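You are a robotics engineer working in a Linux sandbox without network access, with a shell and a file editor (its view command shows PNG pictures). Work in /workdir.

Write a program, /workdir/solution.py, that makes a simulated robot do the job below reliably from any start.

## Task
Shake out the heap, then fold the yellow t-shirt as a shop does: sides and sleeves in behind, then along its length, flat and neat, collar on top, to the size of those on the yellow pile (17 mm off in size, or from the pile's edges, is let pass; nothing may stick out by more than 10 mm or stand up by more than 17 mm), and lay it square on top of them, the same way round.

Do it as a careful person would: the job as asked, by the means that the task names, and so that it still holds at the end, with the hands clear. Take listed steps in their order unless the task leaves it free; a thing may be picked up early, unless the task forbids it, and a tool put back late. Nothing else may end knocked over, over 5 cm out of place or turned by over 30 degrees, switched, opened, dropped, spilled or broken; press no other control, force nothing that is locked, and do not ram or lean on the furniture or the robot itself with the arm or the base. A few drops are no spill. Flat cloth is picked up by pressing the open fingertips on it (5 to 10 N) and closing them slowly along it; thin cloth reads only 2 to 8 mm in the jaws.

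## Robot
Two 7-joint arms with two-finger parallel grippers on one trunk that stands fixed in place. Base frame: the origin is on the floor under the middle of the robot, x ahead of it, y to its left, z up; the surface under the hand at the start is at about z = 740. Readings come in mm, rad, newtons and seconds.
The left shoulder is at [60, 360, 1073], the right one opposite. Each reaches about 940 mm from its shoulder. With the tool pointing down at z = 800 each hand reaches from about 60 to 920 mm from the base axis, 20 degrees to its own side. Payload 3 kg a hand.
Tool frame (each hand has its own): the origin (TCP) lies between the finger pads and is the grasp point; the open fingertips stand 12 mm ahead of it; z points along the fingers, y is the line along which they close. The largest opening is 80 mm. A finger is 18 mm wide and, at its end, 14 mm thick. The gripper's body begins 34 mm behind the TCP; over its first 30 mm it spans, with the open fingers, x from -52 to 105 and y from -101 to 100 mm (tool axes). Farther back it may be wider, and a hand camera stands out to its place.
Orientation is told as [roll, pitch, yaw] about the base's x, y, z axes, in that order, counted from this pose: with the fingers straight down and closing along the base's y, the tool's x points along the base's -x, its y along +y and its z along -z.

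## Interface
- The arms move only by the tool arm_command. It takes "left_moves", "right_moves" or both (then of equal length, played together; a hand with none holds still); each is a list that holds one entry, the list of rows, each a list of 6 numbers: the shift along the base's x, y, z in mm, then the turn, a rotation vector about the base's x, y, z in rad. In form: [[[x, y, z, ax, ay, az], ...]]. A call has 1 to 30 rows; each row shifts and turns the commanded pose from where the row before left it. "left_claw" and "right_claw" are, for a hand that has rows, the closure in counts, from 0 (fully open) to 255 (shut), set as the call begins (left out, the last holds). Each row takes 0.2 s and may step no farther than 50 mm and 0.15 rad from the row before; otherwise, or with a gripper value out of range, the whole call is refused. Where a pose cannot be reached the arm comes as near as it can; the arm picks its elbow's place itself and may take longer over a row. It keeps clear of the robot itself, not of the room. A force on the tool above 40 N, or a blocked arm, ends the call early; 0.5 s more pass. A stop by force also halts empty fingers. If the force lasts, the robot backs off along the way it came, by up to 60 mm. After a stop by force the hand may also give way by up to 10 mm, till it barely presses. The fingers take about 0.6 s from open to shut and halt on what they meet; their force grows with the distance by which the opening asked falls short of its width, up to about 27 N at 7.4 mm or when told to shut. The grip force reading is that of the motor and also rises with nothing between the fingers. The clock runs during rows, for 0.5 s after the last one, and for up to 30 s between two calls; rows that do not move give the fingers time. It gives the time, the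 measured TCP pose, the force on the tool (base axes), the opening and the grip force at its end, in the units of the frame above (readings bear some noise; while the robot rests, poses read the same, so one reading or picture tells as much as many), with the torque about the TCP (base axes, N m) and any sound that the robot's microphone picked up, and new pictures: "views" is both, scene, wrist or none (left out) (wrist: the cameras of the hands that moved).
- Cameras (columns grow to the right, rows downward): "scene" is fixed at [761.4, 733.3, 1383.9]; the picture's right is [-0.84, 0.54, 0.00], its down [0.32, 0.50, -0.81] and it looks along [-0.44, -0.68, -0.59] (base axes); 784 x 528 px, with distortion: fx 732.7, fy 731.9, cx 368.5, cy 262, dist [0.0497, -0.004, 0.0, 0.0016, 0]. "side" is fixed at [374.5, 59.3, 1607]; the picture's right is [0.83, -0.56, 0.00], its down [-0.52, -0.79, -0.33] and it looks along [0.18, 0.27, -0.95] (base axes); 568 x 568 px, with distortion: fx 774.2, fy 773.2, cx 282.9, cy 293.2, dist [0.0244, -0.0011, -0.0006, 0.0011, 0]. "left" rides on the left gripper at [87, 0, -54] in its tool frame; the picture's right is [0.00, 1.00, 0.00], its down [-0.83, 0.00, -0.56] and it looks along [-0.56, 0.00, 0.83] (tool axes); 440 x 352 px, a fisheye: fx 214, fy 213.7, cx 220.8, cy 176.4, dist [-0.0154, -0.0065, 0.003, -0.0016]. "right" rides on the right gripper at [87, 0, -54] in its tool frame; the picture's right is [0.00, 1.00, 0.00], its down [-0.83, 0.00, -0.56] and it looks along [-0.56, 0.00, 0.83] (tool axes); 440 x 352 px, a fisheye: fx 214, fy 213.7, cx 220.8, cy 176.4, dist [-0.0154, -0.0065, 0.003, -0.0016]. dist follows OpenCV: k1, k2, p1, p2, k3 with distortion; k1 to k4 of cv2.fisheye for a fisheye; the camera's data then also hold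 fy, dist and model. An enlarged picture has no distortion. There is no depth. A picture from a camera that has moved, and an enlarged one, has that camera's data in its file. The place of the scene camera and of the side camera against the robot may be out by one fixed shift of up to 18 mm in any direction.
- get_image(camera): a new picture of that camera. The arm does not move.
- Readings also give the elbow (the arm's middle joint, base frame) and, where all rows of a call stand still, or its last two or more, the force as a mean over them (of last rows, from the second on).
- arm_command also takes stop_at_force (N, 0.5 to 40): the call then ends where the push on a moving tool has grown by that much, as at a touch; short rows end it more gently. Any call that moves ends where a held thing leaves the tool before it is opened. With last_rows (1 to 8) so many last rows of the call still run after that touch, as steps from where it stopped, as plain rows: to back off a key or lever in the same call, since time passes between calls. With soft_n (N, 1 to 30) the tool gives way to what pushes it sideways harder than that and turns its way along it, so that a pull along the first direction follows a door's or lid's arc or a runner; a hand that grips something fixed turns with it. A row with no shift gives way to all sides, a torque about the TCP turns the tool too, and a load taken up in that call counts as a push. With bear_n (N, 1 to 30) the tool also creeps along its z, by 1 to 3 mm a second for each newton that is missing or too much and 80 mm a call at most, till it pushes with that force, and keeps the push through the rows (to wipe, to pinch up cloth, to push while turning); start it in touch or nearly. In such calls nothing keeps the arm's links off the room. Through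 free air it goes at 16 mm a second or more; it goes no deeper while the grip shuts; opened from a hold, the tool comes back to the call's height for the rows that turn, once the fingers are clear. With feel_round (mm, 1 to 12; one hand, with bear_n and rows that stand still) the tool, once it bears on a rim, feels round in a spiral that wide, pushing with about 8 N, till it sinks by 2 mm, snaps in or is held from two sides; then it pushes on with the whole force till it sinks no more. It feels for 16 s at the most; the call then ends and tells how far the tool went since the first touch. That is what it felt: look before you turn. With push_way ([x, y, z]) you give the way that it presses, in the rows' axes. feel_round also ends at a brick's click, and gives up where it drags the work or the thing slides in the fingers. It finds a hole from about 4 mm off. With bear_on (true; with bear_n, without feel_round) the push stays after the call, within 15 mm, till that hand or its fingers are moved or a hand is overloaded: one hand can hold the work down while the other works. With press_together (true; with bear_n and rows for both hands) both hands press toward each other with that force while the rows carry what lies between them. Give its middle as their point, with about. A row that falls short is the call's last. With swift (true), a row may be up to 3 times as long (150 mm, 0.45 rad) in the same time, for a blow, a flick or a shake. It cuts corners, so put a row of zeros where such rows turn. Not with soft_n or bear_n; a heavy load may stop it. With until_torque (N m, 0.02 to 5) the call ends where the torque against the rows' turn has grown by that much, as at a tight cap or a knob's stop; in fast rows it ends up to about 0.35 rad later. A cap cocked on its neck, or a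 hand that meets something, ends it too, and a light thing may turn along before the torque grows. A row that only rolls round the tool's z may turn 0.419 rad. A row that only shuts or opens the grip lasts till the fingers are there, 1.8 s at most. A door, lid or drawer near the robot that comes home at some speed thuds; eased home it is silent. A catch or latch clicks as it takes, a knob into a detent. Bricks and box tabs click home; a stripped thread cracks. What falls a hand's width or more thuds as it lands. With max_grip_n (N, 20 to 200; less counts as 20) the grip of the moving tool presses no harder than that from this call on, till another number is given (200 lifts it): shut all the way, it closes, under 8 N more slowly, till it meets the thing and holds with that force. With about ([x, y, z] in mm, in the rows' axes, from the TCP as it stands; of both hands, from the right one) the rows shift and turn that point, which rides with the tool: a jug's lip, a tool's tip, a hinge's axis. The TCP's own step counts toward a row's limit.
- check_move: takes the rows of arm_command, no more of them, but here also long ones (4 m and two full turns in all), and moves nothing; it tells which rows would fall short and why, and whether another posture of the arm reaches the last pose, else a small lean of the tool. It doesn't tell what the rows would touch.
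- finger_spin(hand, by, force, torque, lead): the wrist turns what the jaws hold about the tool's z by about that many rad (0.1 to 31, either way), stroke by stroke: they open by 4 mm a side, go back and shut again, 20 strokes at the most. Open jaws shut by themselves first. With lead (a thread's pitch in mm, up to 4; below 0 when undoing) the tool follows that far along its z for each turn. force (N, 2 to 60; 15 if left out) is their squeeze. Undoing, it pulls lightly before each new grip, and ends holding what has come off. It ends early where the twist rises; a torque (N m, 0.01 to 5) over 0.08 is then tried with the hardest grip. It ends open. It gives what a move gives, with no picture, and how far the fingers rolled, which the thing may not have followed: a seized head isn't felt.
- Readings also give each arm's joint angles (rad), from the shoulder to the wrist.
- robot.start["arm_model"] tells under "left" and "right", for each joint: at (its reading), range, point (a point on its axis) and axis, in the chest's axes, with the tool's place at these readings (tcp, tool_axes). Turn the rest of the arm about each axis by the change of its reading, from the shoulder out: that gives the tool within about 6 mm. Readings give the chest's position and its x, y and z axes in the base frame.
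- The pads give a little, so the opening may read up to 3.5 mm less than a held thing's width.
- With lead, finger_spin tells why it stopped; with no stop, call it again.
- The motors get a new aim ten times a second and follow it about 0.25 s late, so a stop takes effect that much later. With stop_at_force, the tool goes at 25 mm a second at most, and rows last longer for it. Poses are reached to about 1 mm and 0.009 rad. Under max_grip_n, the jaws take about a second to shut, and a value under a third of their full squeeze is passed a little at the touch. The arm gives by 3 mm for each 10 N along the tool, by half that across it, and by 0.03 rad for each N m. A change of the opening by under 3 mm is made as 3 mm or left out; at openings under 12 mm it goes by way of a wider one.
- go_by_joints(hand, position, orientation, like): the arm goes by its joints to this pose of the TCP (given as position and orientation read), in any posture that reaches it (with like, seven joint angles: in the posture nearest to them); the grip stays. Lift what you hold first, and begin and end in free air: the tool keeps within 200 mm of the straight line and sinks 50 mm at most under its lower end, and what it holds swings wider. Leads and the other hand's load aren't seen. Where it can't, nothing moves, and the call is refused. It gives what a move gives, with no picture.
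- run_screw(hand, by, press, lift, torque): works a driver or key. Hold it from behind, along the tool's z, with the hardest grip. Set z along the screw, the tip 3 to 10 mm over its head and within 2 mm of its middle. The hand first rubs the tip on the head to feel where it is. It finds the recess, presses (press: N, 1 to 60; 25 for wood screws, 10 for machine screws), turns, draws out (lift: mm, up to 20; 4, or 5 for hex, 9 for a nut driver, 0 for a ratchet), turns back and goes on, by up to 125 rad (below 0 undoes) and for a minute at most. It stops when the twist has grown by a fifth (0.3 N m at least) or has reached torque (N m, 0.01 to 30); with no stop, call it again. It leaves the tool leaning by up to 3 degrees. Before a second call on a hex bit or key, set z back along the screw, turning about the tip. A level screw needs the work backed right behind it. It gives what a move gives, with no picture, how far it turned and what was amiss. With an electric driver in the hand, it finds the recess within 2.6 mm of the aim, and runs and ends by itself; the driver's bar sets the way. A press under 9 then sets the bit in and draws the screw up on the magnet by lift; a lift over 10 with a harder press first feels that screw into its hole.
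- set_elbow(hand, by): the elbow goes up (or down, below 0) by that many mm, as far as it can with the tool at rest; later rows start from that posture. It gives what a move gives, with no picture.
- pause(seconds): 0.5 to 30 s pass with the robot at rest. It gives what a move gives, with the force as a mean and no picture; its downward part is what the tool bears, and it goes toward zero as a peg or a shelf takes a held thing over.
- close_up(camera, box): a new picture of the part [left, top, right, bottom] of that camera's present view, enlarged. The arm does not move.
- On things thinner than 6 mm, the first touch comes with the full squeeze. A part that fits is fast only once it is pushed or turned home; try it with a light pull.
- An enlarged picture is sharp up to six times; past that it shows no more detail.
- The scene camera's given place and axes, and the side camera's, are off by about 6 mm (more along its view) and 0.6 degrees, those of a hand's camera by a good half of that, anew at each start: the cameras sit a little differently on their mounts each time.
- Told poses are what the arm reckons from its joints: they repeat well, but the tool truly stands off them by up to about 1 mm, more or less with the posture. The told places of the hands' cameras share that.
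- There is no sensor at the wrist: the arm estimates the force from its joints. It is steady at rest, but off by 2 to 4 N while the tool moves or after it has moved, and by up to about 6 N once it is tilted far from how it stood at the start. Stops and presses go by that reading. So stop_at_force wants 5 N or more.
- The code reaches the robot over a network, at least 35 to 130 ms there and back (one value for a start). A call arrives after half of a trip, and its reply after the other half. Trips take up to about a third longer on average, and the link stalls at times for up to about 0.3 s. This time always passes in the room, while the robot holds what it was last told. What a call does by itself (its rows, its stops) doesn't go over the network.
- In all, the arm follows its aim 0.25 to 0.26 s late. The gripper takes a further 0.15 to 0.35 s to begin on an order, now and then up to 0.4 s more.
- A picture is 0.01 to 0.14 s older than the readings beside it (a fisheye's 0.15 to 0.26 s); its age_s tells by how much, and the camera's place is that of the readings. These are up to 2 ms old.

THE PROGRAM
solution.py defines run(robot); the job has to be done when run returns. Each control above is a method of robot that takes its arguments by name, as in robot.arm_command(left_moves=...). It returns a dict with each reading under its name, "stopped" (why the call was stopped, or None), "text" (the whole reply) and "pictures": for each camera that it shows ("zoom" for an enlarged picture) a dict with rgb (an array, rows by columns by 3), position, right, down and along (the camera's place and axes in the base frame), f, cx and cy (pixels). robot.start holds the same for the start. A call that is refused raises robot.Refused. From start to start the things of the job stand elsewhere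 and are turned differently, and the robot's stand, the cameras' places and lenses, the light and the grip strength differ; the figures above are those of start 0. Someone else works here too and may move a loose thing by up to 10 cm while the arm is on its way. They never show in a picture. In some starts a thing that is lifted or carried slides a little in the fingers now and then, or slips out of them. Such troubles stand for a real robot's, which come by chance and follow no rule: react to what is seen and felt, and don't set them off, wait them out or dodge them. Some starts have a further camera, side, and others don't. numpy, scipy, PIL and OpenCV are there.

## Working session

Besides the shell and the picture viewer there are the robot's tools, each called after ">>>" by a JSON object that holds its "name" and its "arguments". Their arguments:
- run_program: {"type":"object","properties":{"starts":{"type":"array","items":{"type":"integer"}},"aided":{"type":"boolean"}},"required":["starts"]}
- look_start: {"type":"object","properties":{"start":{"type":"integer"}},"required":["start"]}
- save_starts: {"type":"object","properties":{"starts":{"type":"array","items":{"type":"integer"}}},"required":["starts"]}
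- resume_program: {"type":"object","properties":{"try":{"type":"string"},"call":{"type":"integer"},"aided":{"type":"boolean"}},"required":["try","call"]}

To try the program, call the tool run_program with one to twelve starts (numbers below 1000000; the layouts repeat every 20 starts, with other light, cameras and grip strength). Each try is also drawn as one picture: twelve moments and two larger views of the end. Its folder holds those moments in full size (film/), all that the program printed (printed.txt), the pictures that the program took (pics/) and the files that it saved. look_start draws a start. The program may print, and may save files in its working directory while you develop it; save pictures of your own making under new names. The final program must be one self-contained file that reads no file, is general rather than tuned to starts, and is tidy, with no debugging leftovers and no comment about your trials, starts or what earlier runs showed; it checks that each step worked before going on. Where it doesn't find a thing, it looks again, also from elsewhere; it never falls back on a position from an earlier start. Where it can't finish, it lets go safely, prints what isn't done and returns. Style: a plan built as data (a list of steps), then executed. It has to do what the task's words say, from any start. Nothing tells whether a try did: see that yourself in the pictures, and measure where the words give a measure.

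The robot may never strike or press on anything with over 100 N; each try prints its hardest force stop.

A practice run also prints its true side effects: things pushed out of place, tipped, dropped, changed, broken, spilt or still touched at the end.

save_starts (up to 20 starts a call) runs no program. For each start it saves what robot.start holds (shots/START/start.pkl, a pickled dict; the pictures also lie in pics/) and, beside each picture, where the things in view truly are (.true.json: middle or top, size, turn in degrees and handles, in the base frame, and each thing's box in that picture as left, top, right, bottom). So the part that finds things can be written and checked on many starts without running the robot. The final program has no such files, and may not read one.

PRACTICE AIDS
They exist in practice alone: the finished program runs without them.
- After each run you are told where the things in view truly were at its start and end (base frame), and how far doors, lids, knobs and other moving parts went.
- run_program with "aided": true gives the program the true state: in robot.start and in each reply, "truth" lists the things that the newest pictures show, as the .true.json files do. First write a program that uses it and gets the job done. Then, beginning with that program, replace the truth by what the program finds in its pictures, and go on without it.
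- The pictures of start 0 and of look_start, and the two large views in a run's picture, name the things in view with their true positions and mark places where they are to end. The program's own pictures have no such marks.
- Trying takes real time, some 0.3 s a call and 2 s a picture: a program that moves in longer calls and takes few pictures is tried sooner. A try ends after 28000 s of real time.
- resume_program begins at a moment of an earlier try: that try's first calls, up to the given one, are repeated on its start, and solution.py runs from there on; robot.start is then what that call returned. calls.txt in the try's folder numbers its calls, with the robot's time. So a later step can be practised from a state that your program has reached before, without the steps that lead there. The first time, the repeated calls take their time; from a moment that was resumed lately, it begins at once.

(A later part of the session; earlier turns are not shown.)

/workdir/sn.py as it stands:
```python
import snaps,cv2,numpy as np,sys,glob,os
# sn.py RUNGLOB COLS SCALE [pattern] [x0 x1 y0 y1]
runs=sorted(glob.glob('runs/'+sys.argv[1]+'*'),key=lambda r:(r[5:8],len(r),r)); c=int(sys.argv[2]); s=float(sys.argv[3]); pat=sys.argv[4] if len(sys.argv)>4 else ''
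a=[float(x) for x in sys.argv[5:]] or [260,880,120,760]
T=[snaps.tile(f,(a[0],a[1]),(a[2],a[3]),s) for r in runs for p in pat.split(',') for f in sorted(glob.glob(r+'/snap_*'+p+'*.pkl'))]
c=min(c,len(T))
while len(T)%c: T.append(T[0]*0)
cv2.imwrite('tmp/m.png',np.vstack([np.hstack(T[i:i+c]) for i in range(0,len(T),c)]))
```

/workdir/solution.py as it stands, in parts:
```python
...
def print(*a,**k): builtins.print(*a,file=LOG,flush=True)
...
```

```bash
cd /workdir; cat snaps.py; python3 sn.py 017 4 1.4 '' 260 880 -150 720; python3 -c "
import cv2; print(cv2.imread('tmp/m.png').shape)"; cat runs/006_start0/solution.py | tail -150
```

```text
import sys,glob,pickle,cv2,numpy as np
from lib0 import *
def tile(f,xr=(230,830),yr=(30,730),s=1.6):
    d=pickle.load(open(f,'rb')); a=ortho(d['pic'],745,xr,yr,s); z=ortho(d['zoom'],745,xr,yr,s)
    m=cv2.erode((z.sum(2)>0).astype('u1'),np.ones((5,5)))>0; a[m]=z[m]
    a=a[:,:,::-1].copy(); t=d['truth']
    for i,p in enumerate(t['own_corners']+[t['neck']]):
        q=(int((yr[1]-p[1])/s),int((xr[1]-p[0])/s)); cv2.circle(a,q,3,(0,0,255),-1); cv2.putText(a,'hHsSn'[i],(q[0]+4,q[1]),0,0.5,(255,255,255),1)
    cv2.putText(a,f[5:-4],(3,12),0,0.45,(255,255,255),1)
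    return a
if __name__=='__main__':
    T=[tile(f) for f in sys.argv[2:]]; c=int(sys.argv[1])
    while len(T)%c: T.append(T[0]*0)
    cv2.imwrite('tmp/m.png',np.vstack([np.hstack(T[i:i+c]) for i in range(0,len(T),c)]))
(886, 2488, 3)
    def rows(s,rows,**k):
        N=len(next(iter(rows.values()))); views=k.pop('views',None)
        for i in range(0,N,30):
            kk=dict(k)
            if views and i+30>=N: kk['views']=views
            r=s.call('arm_command',**{h+'_moves':[[list(map(float,x)) for x in v[i:i+30]]] for h,v in rows.items()},**kk)
            if r['stopped']: break
        return r
    def go(s,h,p,R=None,**k): return s.path(**{h:[(p,R)]},**k)
    def claw(s,h,c,n=3,**k): return s.rows({h:[[0]*6]*n},**{h+'_claw':int(c)},**k)
    def pic(s,c): return s.call('get_image',camera=c)['pictures'][c]
def shirt(r):
    tr=r['truth']; tr=tr if isinstance(tr,list) else tr.get('things',[])
    return [o for o in tr if o['name']=='yellow t-shirt'][0]
def zoom(b,c,box): return b.call('close_up',camera=c,box=list(box))['pictures']['zoom']
def wrap(a,p=180): return (a+p/2)%p-p/2
IDS= [[478.4, 481.2, 1015.0], [380.4, 504.5, 1054.4], [396.8, 441.5, 1034.5], [383.2, 418.0, 1055.2], [432.9, 525.1, 1068.5], [500.9, 483.6, 1000.0], [390.8, 352.8, 1098.5], [346.7, 403.2, 1095.1], [397.4, 376.5, 1102.4], [427.1, 444.0, 1027.7], [363.1, 454.4, 1009.9], [396.5, 518.4, 1022.3], [469.6, 471.9, 1074.5], [404.1, 536.6, 1022.6], [370.7, 370.4, 1071.3], [306.7, 412.5, 1090.4], [394.0, 468.6, 1019.7], [417.2, 501.7, 1096.4], [398.8, 448.4, 1001.5], [397.8, 463.5, 1026.0]]
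def which(robot): return int(np.argmin(np.linalg.norm(np.array(IDS)-robot.start['left_position'],axis=1)))
SH={'left':np.array([60,360.]),'right':np.array([60,-360.])}
def az(v): return np.degrees(np.arctan2(v[1],v[0]))
def unit(v): return np.asarray(v,float)/np.linalg.norm(v)
def ori(h,p,line):
    """line: azimuth (deg) of the closing line"""
    d=np.array(p[:2])-SH[h]; r=np.linalg.norm(d)
    yaw=wrap(line-90-az(d))+az(d)
    return rot(yaw,float(np.clip((r-740)*0.25,0,25)),az(d))
def snap(b,name,c=(520,380),hz=1150):
    b.go('left',[c[0]+50,c[1],hz],rot(0,20,180))
    p=b.pic('left'); z=zoom(b,'left',[100,0,340,240])
    pickle.dump(dict(pic=p,zoom=z,truth=b.tr),open(f'snap_{name}.pkl','wb'))
    print('SNAP',name,{k:b.tr[k] for k in('own_corners','neck','lies_open','top_z')})
def resample(W,step,turn):
    """W: {hand:[(p,R),...]} with the present pose first -> rows"""
    n=len(next(iter(W.values()))); seg={h:[np.r_[w[i+1][0]-w[i][0],Rot.from_matrix(w[i+1][1]@w[i][1].T).as_rotvec()] for i in range(n-1)] for h,w in W.items()}
    cost=np.array([max(1e-6,*[max(np.linalg.norm(seg[h][i][:3])/step,np.linalg.norm(seg[h][i][3:])/turn) for h in W]) for i in range(n-1)])
    T=np.r_[0,np.cumsum(cost)]; N=max(1,int(np.ceil(T[-1]))); rows={}
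    for h,w in W.items():
        P=[]
        for t in np.linspace(0,T[-1],N+1):
            i=min(np.searchsorted(T,t,side='right')-1,n-2); f=(t-T[i])/cost[i]
            P.append((w[i][0]+f*seg[h][i][:3],Rot.from_rotvec(f*seg[h][i][3:]).as_matrix()@w[i][1]))
        rows[h]=[np.r_[b[0]-a[0],Rot.from_matrix(b[1]@a[1].T).as_rotvec()].tolist() for a,b in zip(P,P[1:])]
    return rows
def plan(b,legs):
    """legs: list of (dict hand->[(p,R)...], step); corners between legs are kept"""
    cur={h:(b.pos(h),b.R(h)) for h in legs[0][0]}; rows={h:[] for h in cur}
    for way,step in legs:
        W={}
        for h,w in way.items():
            W[h]=[cur[h]]
            for p,R in w: W[h].append((np.array(p,float),W[h][-1][1] if R is None else R))
            cur[h]=W[h][-1]
        for h,r in resample(W,step,0.14).items(): rows[h]+=r
    return rows
def counts(w): return int(round(255*(1-w/80)))
def project(cam, P):
    d=np.asarray(P,float)-np.asarray(cam['position'])
    x=d@np.asarray(cam['right']); y=d@np.asarray(cam['down']); z=d@np.asarray(cam['along'])
    f=cam['f']; fy=cam.get('fy',f); k=cam.get('dist')
    if cam.get('model')=='fisheye':
        r=np.hypot(x,y)+1e-9; th=np.arctan2(r,z); t2=th*th
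        td=th*(1+t2*(k[0]+t2*(k[1]+t2*(k[2]+t2*k[3]))))
        u=x/r*td; v=y/r*td; ok=th<1.1
    else:
        ok=z>1; z=np.where(ok,z,1); u=x/z; v=y/z
    uv=np.stack([u*f+cam['cx'],v*fy+cam['cy']],-1); uv[~ok]=-10
    return uv
X0,Y0,S=200,-250,2.0
GX,GY=np.meshgrid(np.arange(X0,950,S),np.arange(Y0,850,S),indexing='ij')
def top(cam,z=745):
    uv=project(cam,np.stack([GX,GY,np.full_like(GX,z)],-1)).astype('f4')
    return cv2.remap(np.ascontiguousarray(cam['rgb']),uv[...,0],uv[...,1],cv2.INTER_LINEAR)
def yellow(im):
    f=cv2.GaussianBlur(im,(0,0),0.8).astype('f4')+4
    return ((f[...,0]-f[...,2])/(f[...,0]+f[...,2])>0.3)&(f[...,0]>f[...,1]*0.98)&(GX>243)&(GY>-200)
def outline(pic,pile):
    m=yellow(top(pic)).astype('u1')
    m[np.hypot(GX-pile[0],GY-pile[1]+25)<150]=0
    m=cv2.morphologyEx(m,cv2.MORPH_OPEN,np.ones((3,3)))
    cs=cv2.findContours(m,cv2.RETR_EXTERNAL,cv2.CHAIN_APPROX_NONE)[0]
    cs=[c[:,0,::-1]*S+[X0,Y0] for c in cs if cv2.contourArea(c)>1500]
    return max(cs,key=lambda c:c[:,1].max())
def snap(b,name,c=(500,380),hz=1170):
    b.path(left=[([c[0]+70,c[1],hz],rot(0,20,180))],right=[([350,-150,1000],rot(30))])
    p=b.pic('left'); z=zoom(b,'left',[100,0,340,240])
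    pickle.dump(dict(pic=p,zoom=z,truth=b.tr),open(f'snap_{name}.pkl','wb'))
    print('SNAP',name,{k:b.tr[k] for k in('own_corners','neck','lies_open','top_z')})
    return p
def tipdir(C,p,r=45):
    return unit(p-C[np.linalg.norm(C-p,axis=1)<r].mean(0))
def pinch(b,G,mode,w=56):
    """G: hand->(xy,R)"""
    hs=list(G); op={h+'_claw':counts(w) for h in hs}
    b.rows(plan(b,[({h:[([*p,860],R)] for h,(p,R) in G.items()},48),({h:[([*p,770],R)] for h,(p,R) in G.items()},45),({h:[([*p,756 if mode else 754.2],R)] for h,(p,R) in G.items()},8)]),**op)
    cl={h+'_claw':255 for h in hs}
    if mode:
        b.rows({h:[[0]*6]*3 for h in hs},bear_n=6)
        b.rows({h:[[0]*6]*1 for h in hs},bear_n=6,**cl)
    else: b.rows({h:[[0]*6] for h in hs},**cl)
def Rz(a): return Rot.from_euler('z',a,degrees=True).as_matrix()
def hang_lay(b,p,A=(470,200),B=(520,610)):
    R=b.R('left')
    b.rows(plan(b,[({'left':[([*p,900],None),([480,280,1290],R)]},48)]))
    b.rows({'left':[[0,0,-100,0,0,0],[0,0,100,0,0,0]]*2},swift=True)
    A=np.array(A);B=np.array(B)
    b.rows(plan(b,[({'left':[([*A,1190],None),([*(A+(B-A)*.25),1030],None),([*(A+(B-A)*.65),850],None),([*B,765],None)]},48)]))
    b.path(left=[([*B,765],None),([*B,860],None)],left_claw=0)
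def two(b,pl,pr,mode,L,y0=380,Dmax=None):
    a=az(pl-pr); turn=wrap(90-a,360); D=np.linalg.norm(pl-pr)
    G={'left':(pl,rot(-90-turn)),'right':(pr,rot(90-turn))}
    if -90-turn-az(pl-SH['left'])<-190: G['left']=(pl,rot(90-turn))
    pinch(b,G,mode)
    Rl=Rz(turn)@G['left'][1]; Rr=Rz(turn)@G['right'][1]
    def at(x,z,D,t=0): return {'left':([x,y0+D/2,z],Rl),'right':([x,y0-D/2,z],Rot.from_euler('x',t,degrees=True).as_matrix()@Rr)}
    def way(*A): return {h:[x[h] for x in A] for h in G}
    W={'left':[([*pl,860],None)],'right':[([*pr,860],None)]}
    c0=(pl+pr)/2
    for f in (.25,.5,.75,1):
        c=c0+(np.array([380,y0])-c0)*f; u=np.array([np.cos(np.radians(a+turn*f)),np.sin(np.radians(a+turn*f))]); z=860+340*min(1,f*1.4)
        W['left'].append(([*(c+u*(D-20*f)/2),z],Rz(turn*f)@G['left'][1])); W['right'].append(([*(c-u*(D-20*f)/2),z],Rz(turn*f)@G['right'][1]))
    b.rows(plan(b,[(W,48)]))
    n=int(((Dmax or D+70)-D+20)/10)
    b.rows({'left':[[0,5,0,0,0,0]]*n,'right':[[0,-5,0,0,0,0]]*n},stop_at_force=6)
    D2=np.linalg.norm(b.pos('left')-b.pos('right')); print('stretch',D,D2); D=D2-12
    b.rows({'left':[[0,-6,0,0,0,0]]+[[70,0,60,0,0,0],[-70,0,-60,0,0,0]]*2,'right':[[0,6,0,0,0,0]]+[[70,0,60,0,0,0],[-70,0,-60,0,0,0]]*2},swift=True)
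    x1=280+L
    b.rows(plan(b,[(way(at(240,740+L+40,D)),48),(way(at(300,740+L-30,D),at(300+.3*L,740+.6*L,D),at(x1-60,830,D,10),at(x1,795,D,12)),40)]))
    b.rows({h:[[0]*6,[5,0,40,0,0,0],[0,0,40,0,0,0]] for h in G},left_claw=0,right_claw=0)
def run(robot):
    b=Bot(robot); n=which(robot); mode=n%2
    T=robot.start['truth']; T=T if isinstance(T,list) else T['things']
    pile=[o for o in T if o['name']!='yellow t-shirt'][0]['centre']
    C=outline(snap(b,'0'),pile); c=C.mean(0)
    tip=C[np.argmax(np.linalg.norm(C-c,axis=1))]; d=tipdir(C,tip); p=tip-15*d
    pinch(b,{'left':(p,ori('left',p,az(d)+90))},mode)
    hang_lay(b,p)
    C=outline(snap(b,'1'),pile)
    a=C[np.argmax(C[:,1])]; e=C[np.argmax(np.linalg.norm(C-a,axis=1))]; a=C[np.argmax(np.linalg.norm(C-e,axis=1))]
    two(b,a-15*tipdir(C,a),e-13*tipdir(C,e),mode,340,410)
    C=outline(snap(b,'2'),pile)
    for k in '34':
        O=np.array(b.tr['own_corners'])[:,:2]
        if max(O[0][0],O[1][0])<430 and np.linalg.norm(O[0]-O[1])>200:
            i,j=(0,1) if O[0][1]>O[1][1] else (1,0); c=C.mean(0)
            two(b,O[i]+18*unit(c-O[i]),O[j]+18*unit(c-O[j]),mode,420,335,330); print('HEM')
            snap(b,k); break
        elif k=='3':
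            a=C[np.argmax(C[:,1]+.5*C[:,0])]; e=C[np.argmin(C[:,0])]
            two(b,a-15*tipdir(C,a),e-13*tipdir(C,e),mode,350,400)
            C=outline(snap(b,k),pile)
```

View /workdir/tmp/m.png

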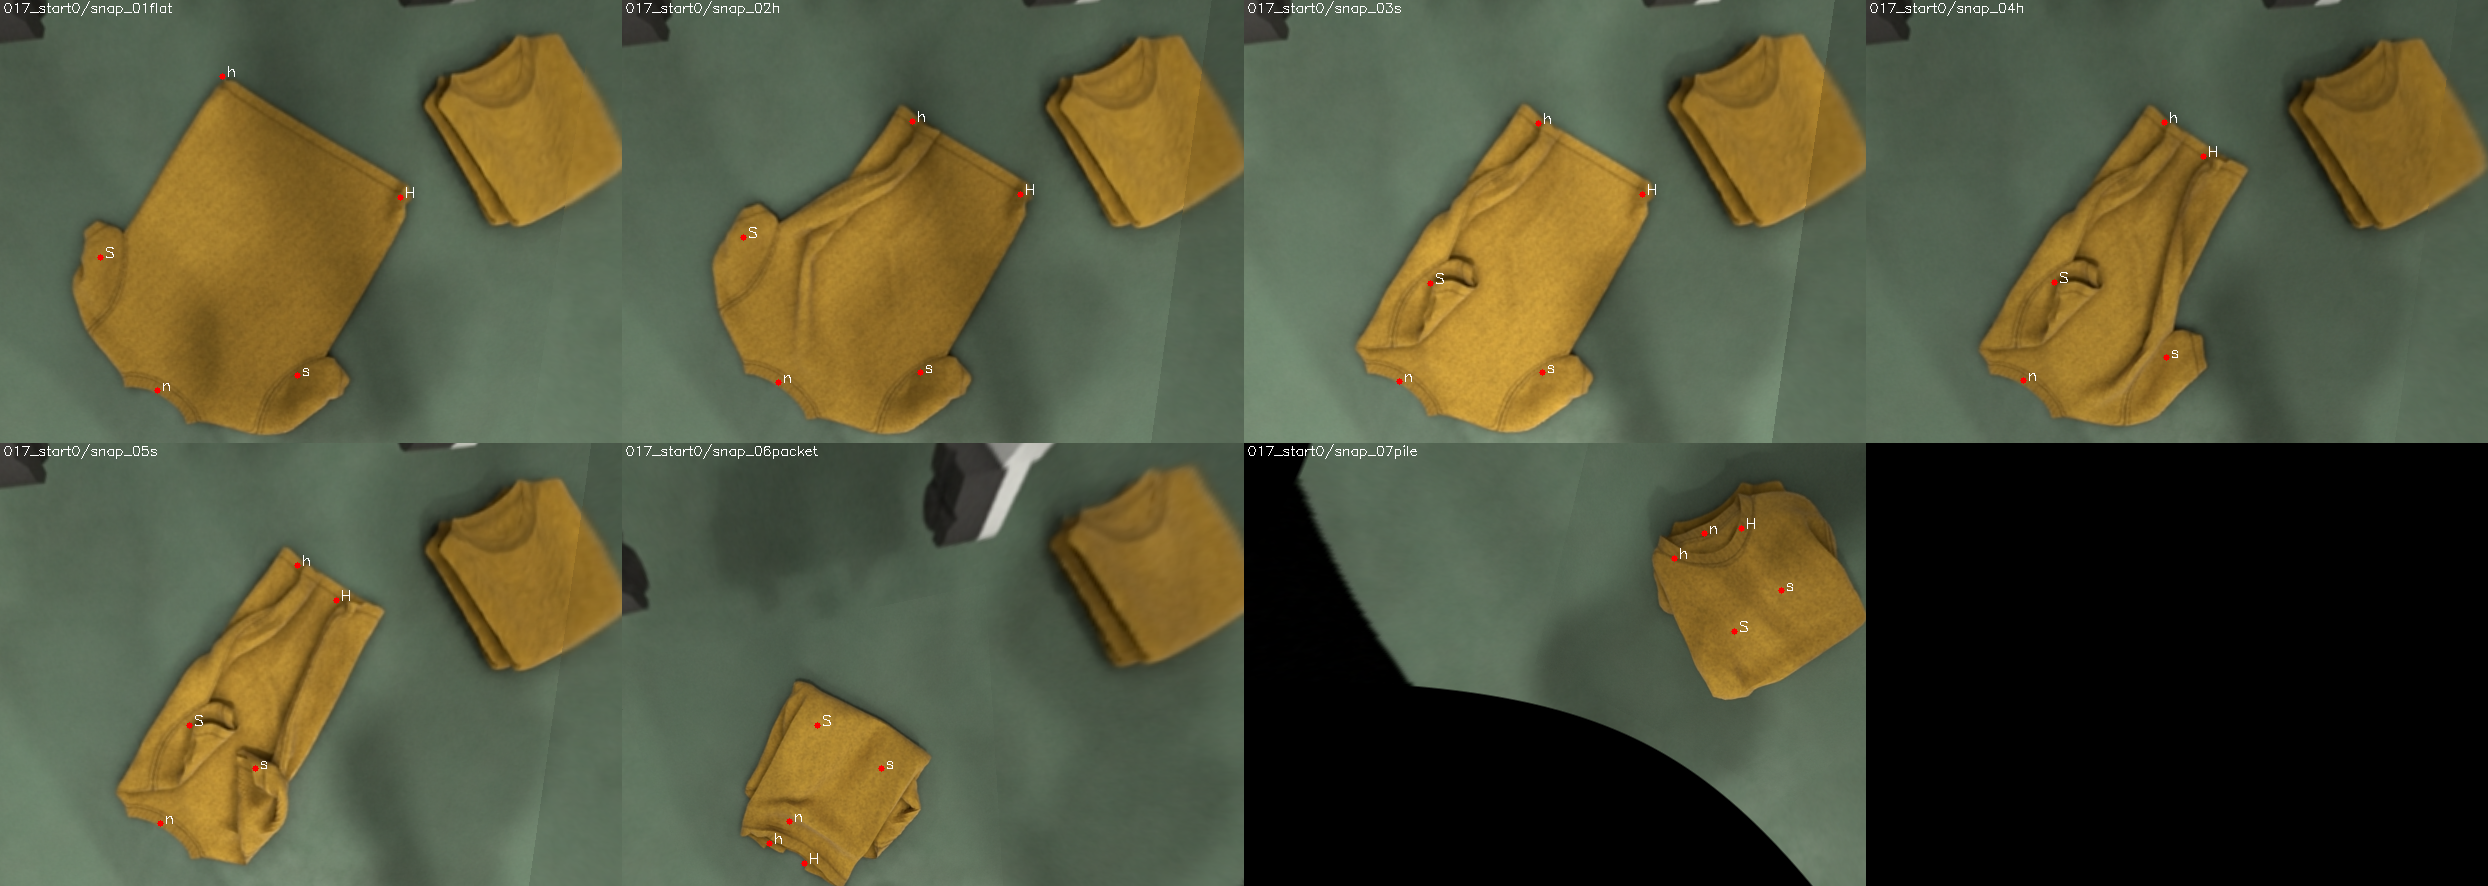

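```bash
cd /workdir; cp tmp/m.png tmp/m17.png; python3 sn.py 006 8 2.2 '1,2,3,4' 230 830 100 760; python3 -c "
import cv2; print(cv2.imread('tmp/m.png').shape)"
```

```text
(1365, 2400, 3)
```

View /workdir/tmp/m.png

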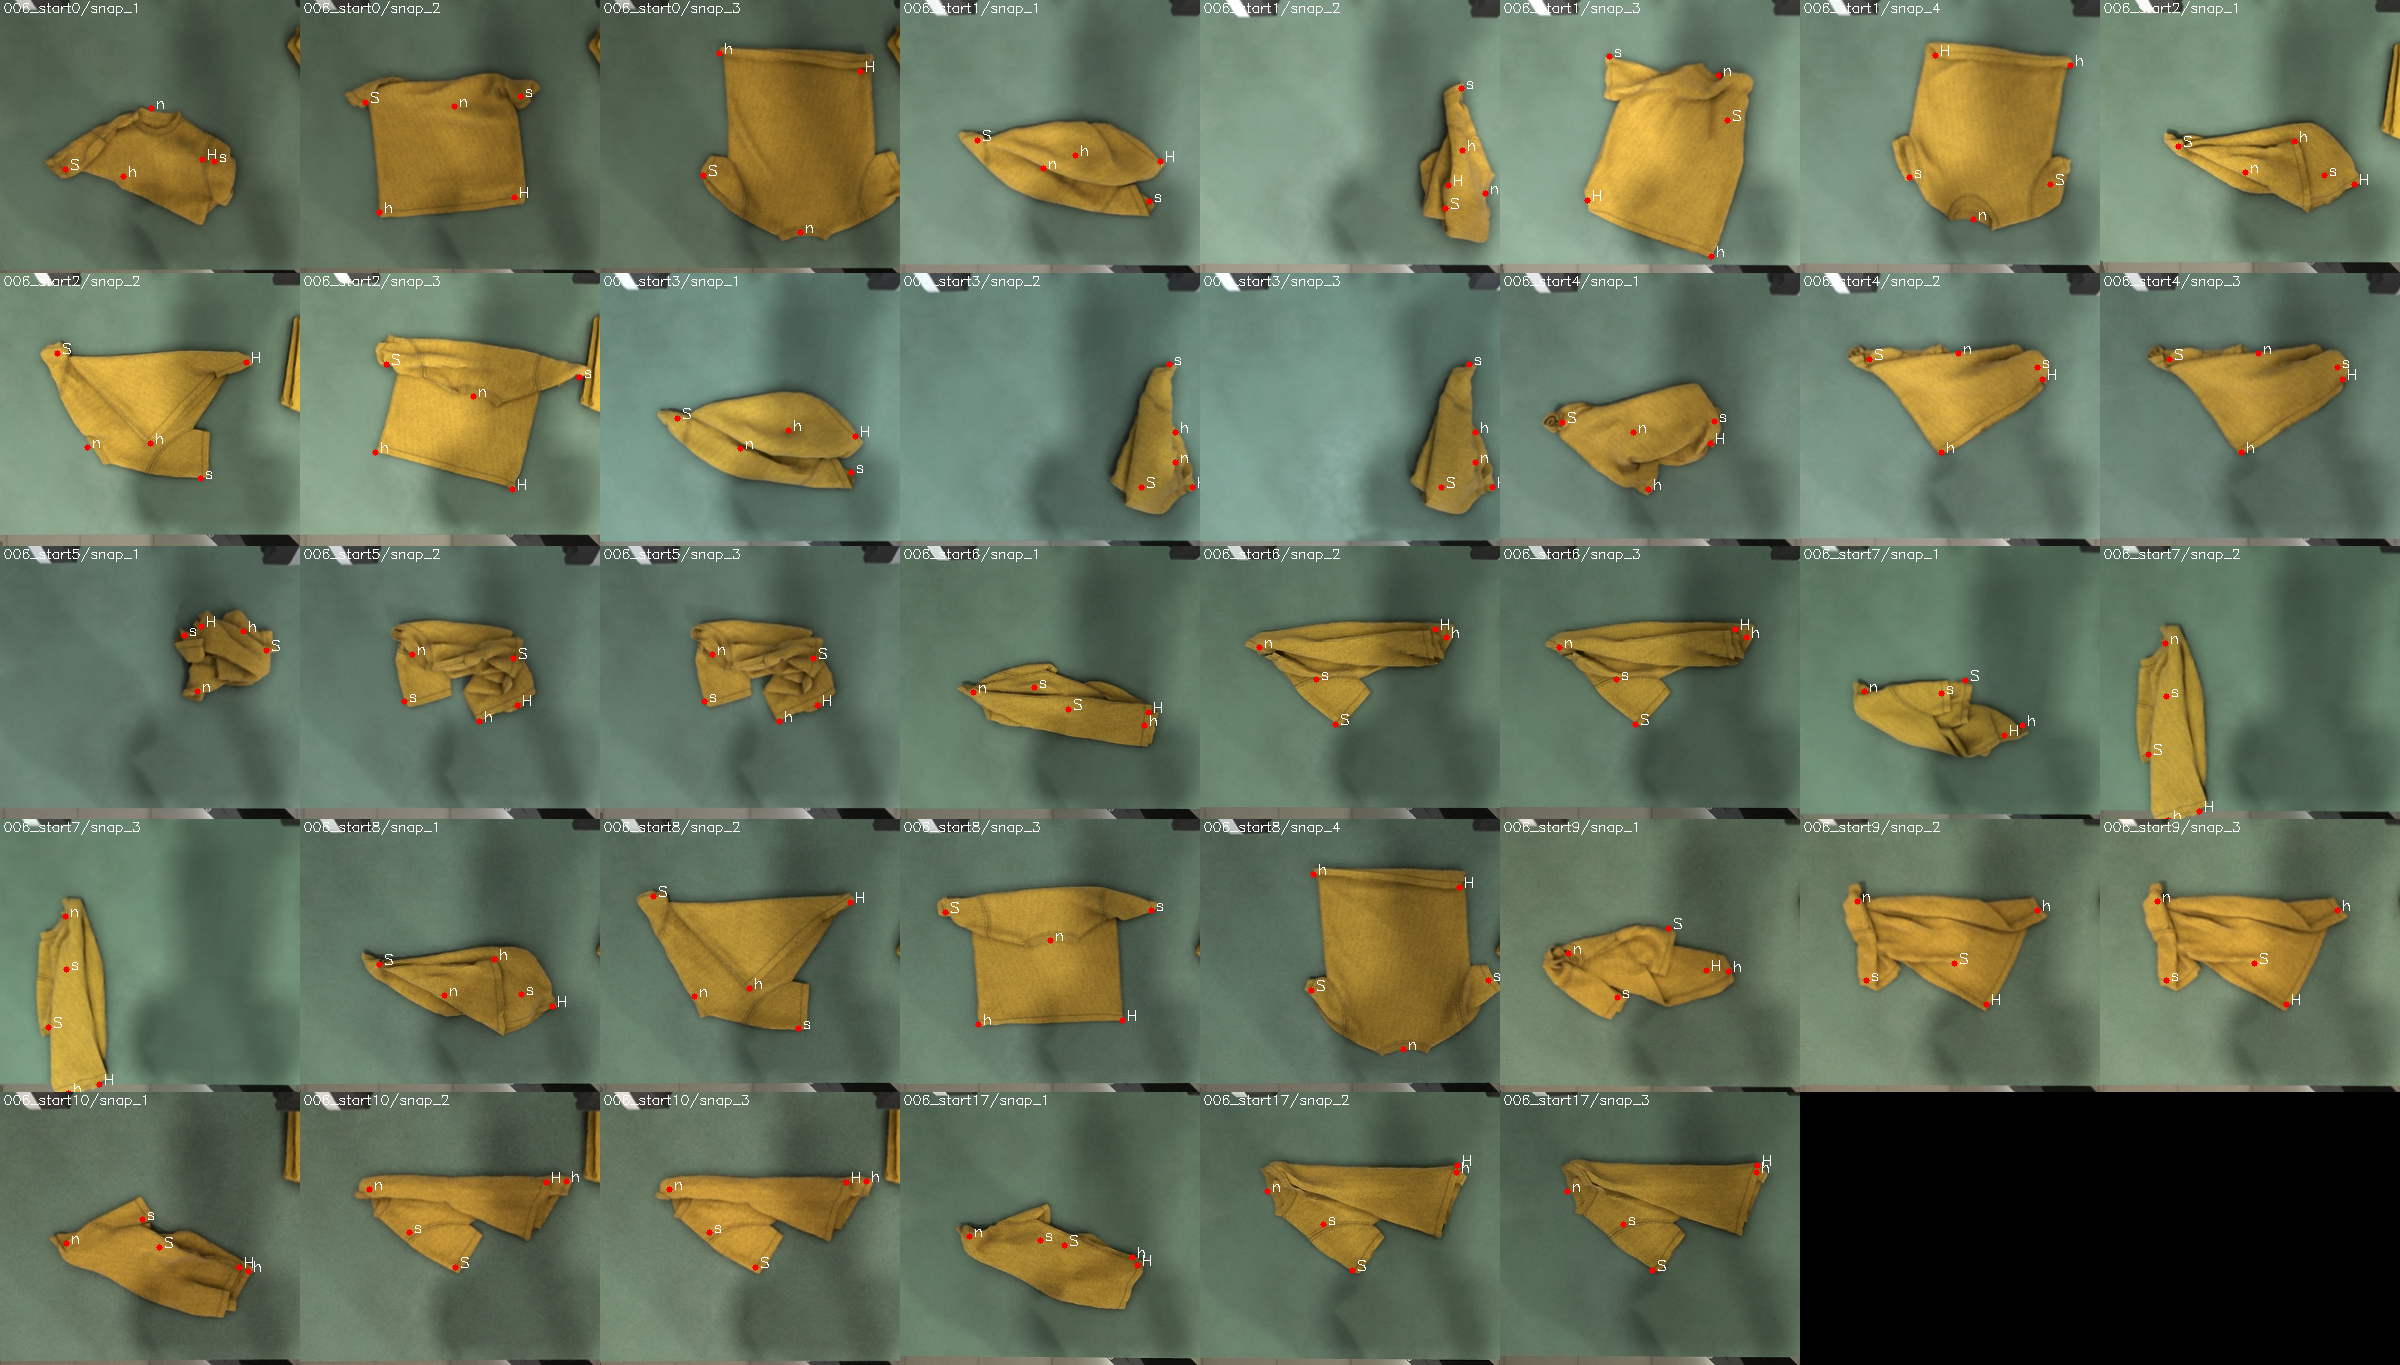

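```bash
cd /workdir; ls runs/01[2-6]*/snap*; python3 sn.py 016 4 1.2 '' 260 880 -150 720; cp tmp/m.png tmp/m16.png; python3 - <<'E'
import pickle
d=pickle.load(open('runs/017_start0/snap_07pile.pkl','rb'))
for o in d['all']: print(o)
E
cat runs/016_start0/log.txt | cut -c1-150 | head -60
```

```text
runs/012_start0/snap_01pre.pkl
runs/014_start0/snap_01pre.pkl
runs/014_start0/snap_02flat.pkl
runs/014_start0/snap_03s.pkl
runs/014_start0/snap_04h.pkl
runs/014_start0/snap_05s.pkl
runs/014_start0/snap_06h.pkl
runs/014_start0/snap_07packet.pkl
runs/014_start0/snap_08pile.pkl
runs/015_start0/snap_01pre.pkl
runs/016_start0/snap_01pre.pkl
runs/016_start0/snap_02flat.pkl
runs/016_start0/snap_03h.pkl
runs/016_start0/snap_04s.pkl
runs/016_start0/snap_05h.pkl
runs/016_start0/snap_06s.pkl
runs/016_start0/snap_07packet.pkl
runs/016_start0/snap_08pile.pkl
{'name': 'yellow t-shirt', 'centre': [661.0, 13.0, 796.0], 'corners': [[550.0, 64.0, 812.0], [638.0, -113.0, 804.0], [790.0, -31.0, 788.0], [717.0, 135.0, 797.0]], 'top_z': 823.0, 'own_corners': [[718.0, 118.0, 783.0], [761.0, 23.0, 796.0], [674.0, -32.0, 804.0], [616.0, 34.0, 787.0]], 'lies_open': 0.29, 'neck': [754.0, 75.0, 787.0]}
{'name': 'folded yellow t-shirt', 'centre': [695.0, 14.0, 771.0], 'size': [189.0, 229.0, 21.0], 'yaw': -60.0, 'tilt': 0, 'foot_top_z': [761.0, 782.0]}
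{'name': 'folded yellow t-shirt', 'centre': [701.0, 18.0, 750.0], 'size': [189.0, 229.0, 21.0], 'yaw': -62.0, 'tilt': 0, 'foot_top_z': [738.0, 762.0]}
[1 1s] t=98.7  |l [ 605  409 1169] F[ 0  0 -1] o80.0 |r [ 330 -170 1000] F[ 0  2 -1] o79.7 e 365
SNAP 1 pre call 3 {'lies_open': 0.89, 'top_z': 765.0}
fit [707.5 287.7] 151.37057498052545 0.5598086124401914
[4 3s] t=102.0 joints left [779. 458. 890.] elbow [ 321.  486. 1223.] dq 0.02 
[5 3s] t=105.6 joints right [604. 142. 890.] elbow [ 291. -191. 1231.] dq 0.01 
[6 8s] t=107.4  |l [759 424 755] F[1 1 1] o44.0 |r [623 177 755] F[1 0 6] o43.4 e 485
[7 23s] t=109.7  |l [759 424 755] F[1 0 4] o3.4 |r [622 177 755] F[2 1 5] o3.7 e 485
[8 29s] t=113.6  |l [ 436  600 1220] F[ 1 -1  0] o3.4 |r [ 290  357 1219] F[1 0 0] o3.7 e 337
[9 12s] t=115.7  right hand out of reach, : row 1 (row 1: the arm is stretched; short by 21.0 mm and 0.0 rad) left joints allow a turn about the tool'
[11 36s] t=120.9  |l [755 410 758] F[-1  0  0] o3.4 |r [607 168 758] F[1 2 1] o3.7 e 350
[12 7s] t=123.2  |l [755 411 826] F[ 1 -2  0] o43.4 |r [608 167 826] F[1 0 0] o43.7 e 347
[13 4s] t=127.7  |l [ 604  408 1170] F[1 0 0] o80.0 |r [ 329 -170 1002] F[-1 -1  0] o79.7 e 356
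SNAP 2 flat call 15 {'lies_open': 0.94, 'top_z': 769.0}
fit [691.6 271.5] 148.89871710256173 0.6602870813397129
fold [153.2  34.7]
[16 5s] t=130.8  |l [741 420 754] F[2 0 4] o40.0 e 355
[17 8s] t=132.0  |l [741 421 755] F[2 0 3] o3.1 e 355
[18 9s] t=133.6  |l [687 329 762] F[0 0 0] o3.1 e 239
[19 10s] t=135.3  |l [677 315 816] F[ 1  1 -1] o30.1 e 238
[20 3s] t=138.2  |l [ 606  408 1170] F[0 0 0] o80.0 |r [ 330 -170 1000] F[1 0 0] o79.7 e 334
SNAP 3 h call 22 {'lies_open': 0.82, 'top_z': 772.0}
fold [190.6 278.5]
[23 6s] t=141.3  |l [552 579 756] F[0 1 7] o40.0 e 378
[24 8s] t=142.5  |l [552 579 757] F[0 0 7] o3.7 e 380
[25 17s] t=144.8  |l [447 429 760] F[2 0 1] o3.7 e 279
[26 9s] t=146.5  |l [438 415 815] F[ 2 -1  0] o29.4 e 253
[27 7s] t=149.0  |l [ 605  408 1171] F[ 0 -1  1] o79.7 |r [ 330 -170 1001] F[2 1 1] o79.7 e 253
SNAP 4 s call 29 {'lies_open': 0.7, 'top_z': 775.0}
fold [-146.3   38.2]
[30 7s] t=152.3  |l [584 166 756] F[2 1 7] o39.7 e 120
[31 6s] t=153.5  |l [584 166 755] F[2 1 6] o2.2 e 120
[32 9s] t=155.0  |l [630 244 761] F[0 2 2] o2.2 e 194
[33 9s] t=156.7  |l [639 260 815] F[0 1 0] o30.1 e 204
[34 5s] t=159.1  |l [ 604  406 1170] F[ 1  1 -1] o80.0 |r [ 330 -171 1000] F[2 0 1] o79.7 e 262
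SNAP 5 h call 36 {'lies_open': 0.64, 'top_z': 775.0}
fold [-197.7  278.1]
[37 7s] t=162.6  |l [352 247 756] F[ 0  1 12] o40.0 e 136
[38 7s] t=163.7  |l [352 248 757] F[ 2  0 12] o2.5 e 136
[39 19s] t=166.4  |l [441 418 762] F[ 2 -2 14] o2.2 e 243
[40 18s] t=169.4  |l [449 433 814] F[1 1 0] o30.4 e 261
[41 6s] t=171.8  |l [ 605  407 1170] F[1 0 0] o80.0 |r [ 330 -170 1000] F[ 1 -1  1] o79.7 e 249
SNAP 6 s call 43 {'lies_open': 0.56, 'top_z': 779.0}
length [-11.1   2. ] [  6.2 413.8]
[44 3s] t=176.3 joints left [739. 353. 889.] elbow [ 313.  466. 1251.] dq 0.0 
[45 3s] t=179.7 joints right [630. 173. 890.] elbow [ 296. -181. 1210.] dq 0.01 
[46 5s] t=181.5  |l [718 319 758] F[0 1 3] o44.0 |r [650 208 759] F[0 1 5] o43.7 e 460
[47 9s] t=183.2  |l [718 319 758] F[1 1 2] o3.4 |r [650 208 759] F[-1  1  5] o3.1 e 461
[48 62s] t=188.5 ] left hand out of reach, : row 18 (row 18: the arm would meet the other arm; short by 21.0 mm and 0.017 rad)  |l [380 546 800] F[1 2
[49 13s] t=189.4  |l [376 550 780] F[-1  2  2] o3.1 |r [305 431 780] F[1 0 1] o2.8 e 643
[50 21s] t=191.2  right hand out of reach, : row 2 (row 2: the arm would meet the other arm; short by 15.0 mm and 0.0 rad) left joints allow a turn ab
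[51 29s] t=195.6  |l [ 503  453 1081] F[0 2 0] o80.0 |r [ 330 -171 1001] F[ 0  0 -1] o80.0 e 405
SNAP 7 packet call 53 {'lies_open': 0.29, 'top_z': 798.0}
packet [264.5 234.1]
[54 3s] t=199.3 joints left [563. 469. 889.] elbow [ 172.  534. 1326.] dq 0.02 
[55 4s] t=202.5 joints right [454. 289. 890.] elbow [ 233. -135. 1234.] dq 0.02 
[56 14s] t=204.3  |l [543 434 761] F[-1  1  7] o50.2 |r [476 324 762] F[1 0 5] o49.9 e 554
[57 24s] t=205.8  |l [543 434 761] F[1 0 7] o5.3 |r [476 324 763] F[1 2 4] o5.0 e 555
[58 108s] t=213.1  |l [ 744  177 1036] F[1 1 0] o4.7 |r [ 797   59 1035] F[0 1 0] o4.7 e 400
[59 17s] t=214.3  |l [ 780  138 1036] F[ 0  1 -2] o4.7 |r [ 845   25 1034] F[0 0 0] o4.7 e 366
[63 55s] t=218.0  |l [569  16 813] F[2 0 2] o4.7 |r [633 -96 813] F[1 1 1] o4.7 e 282
```

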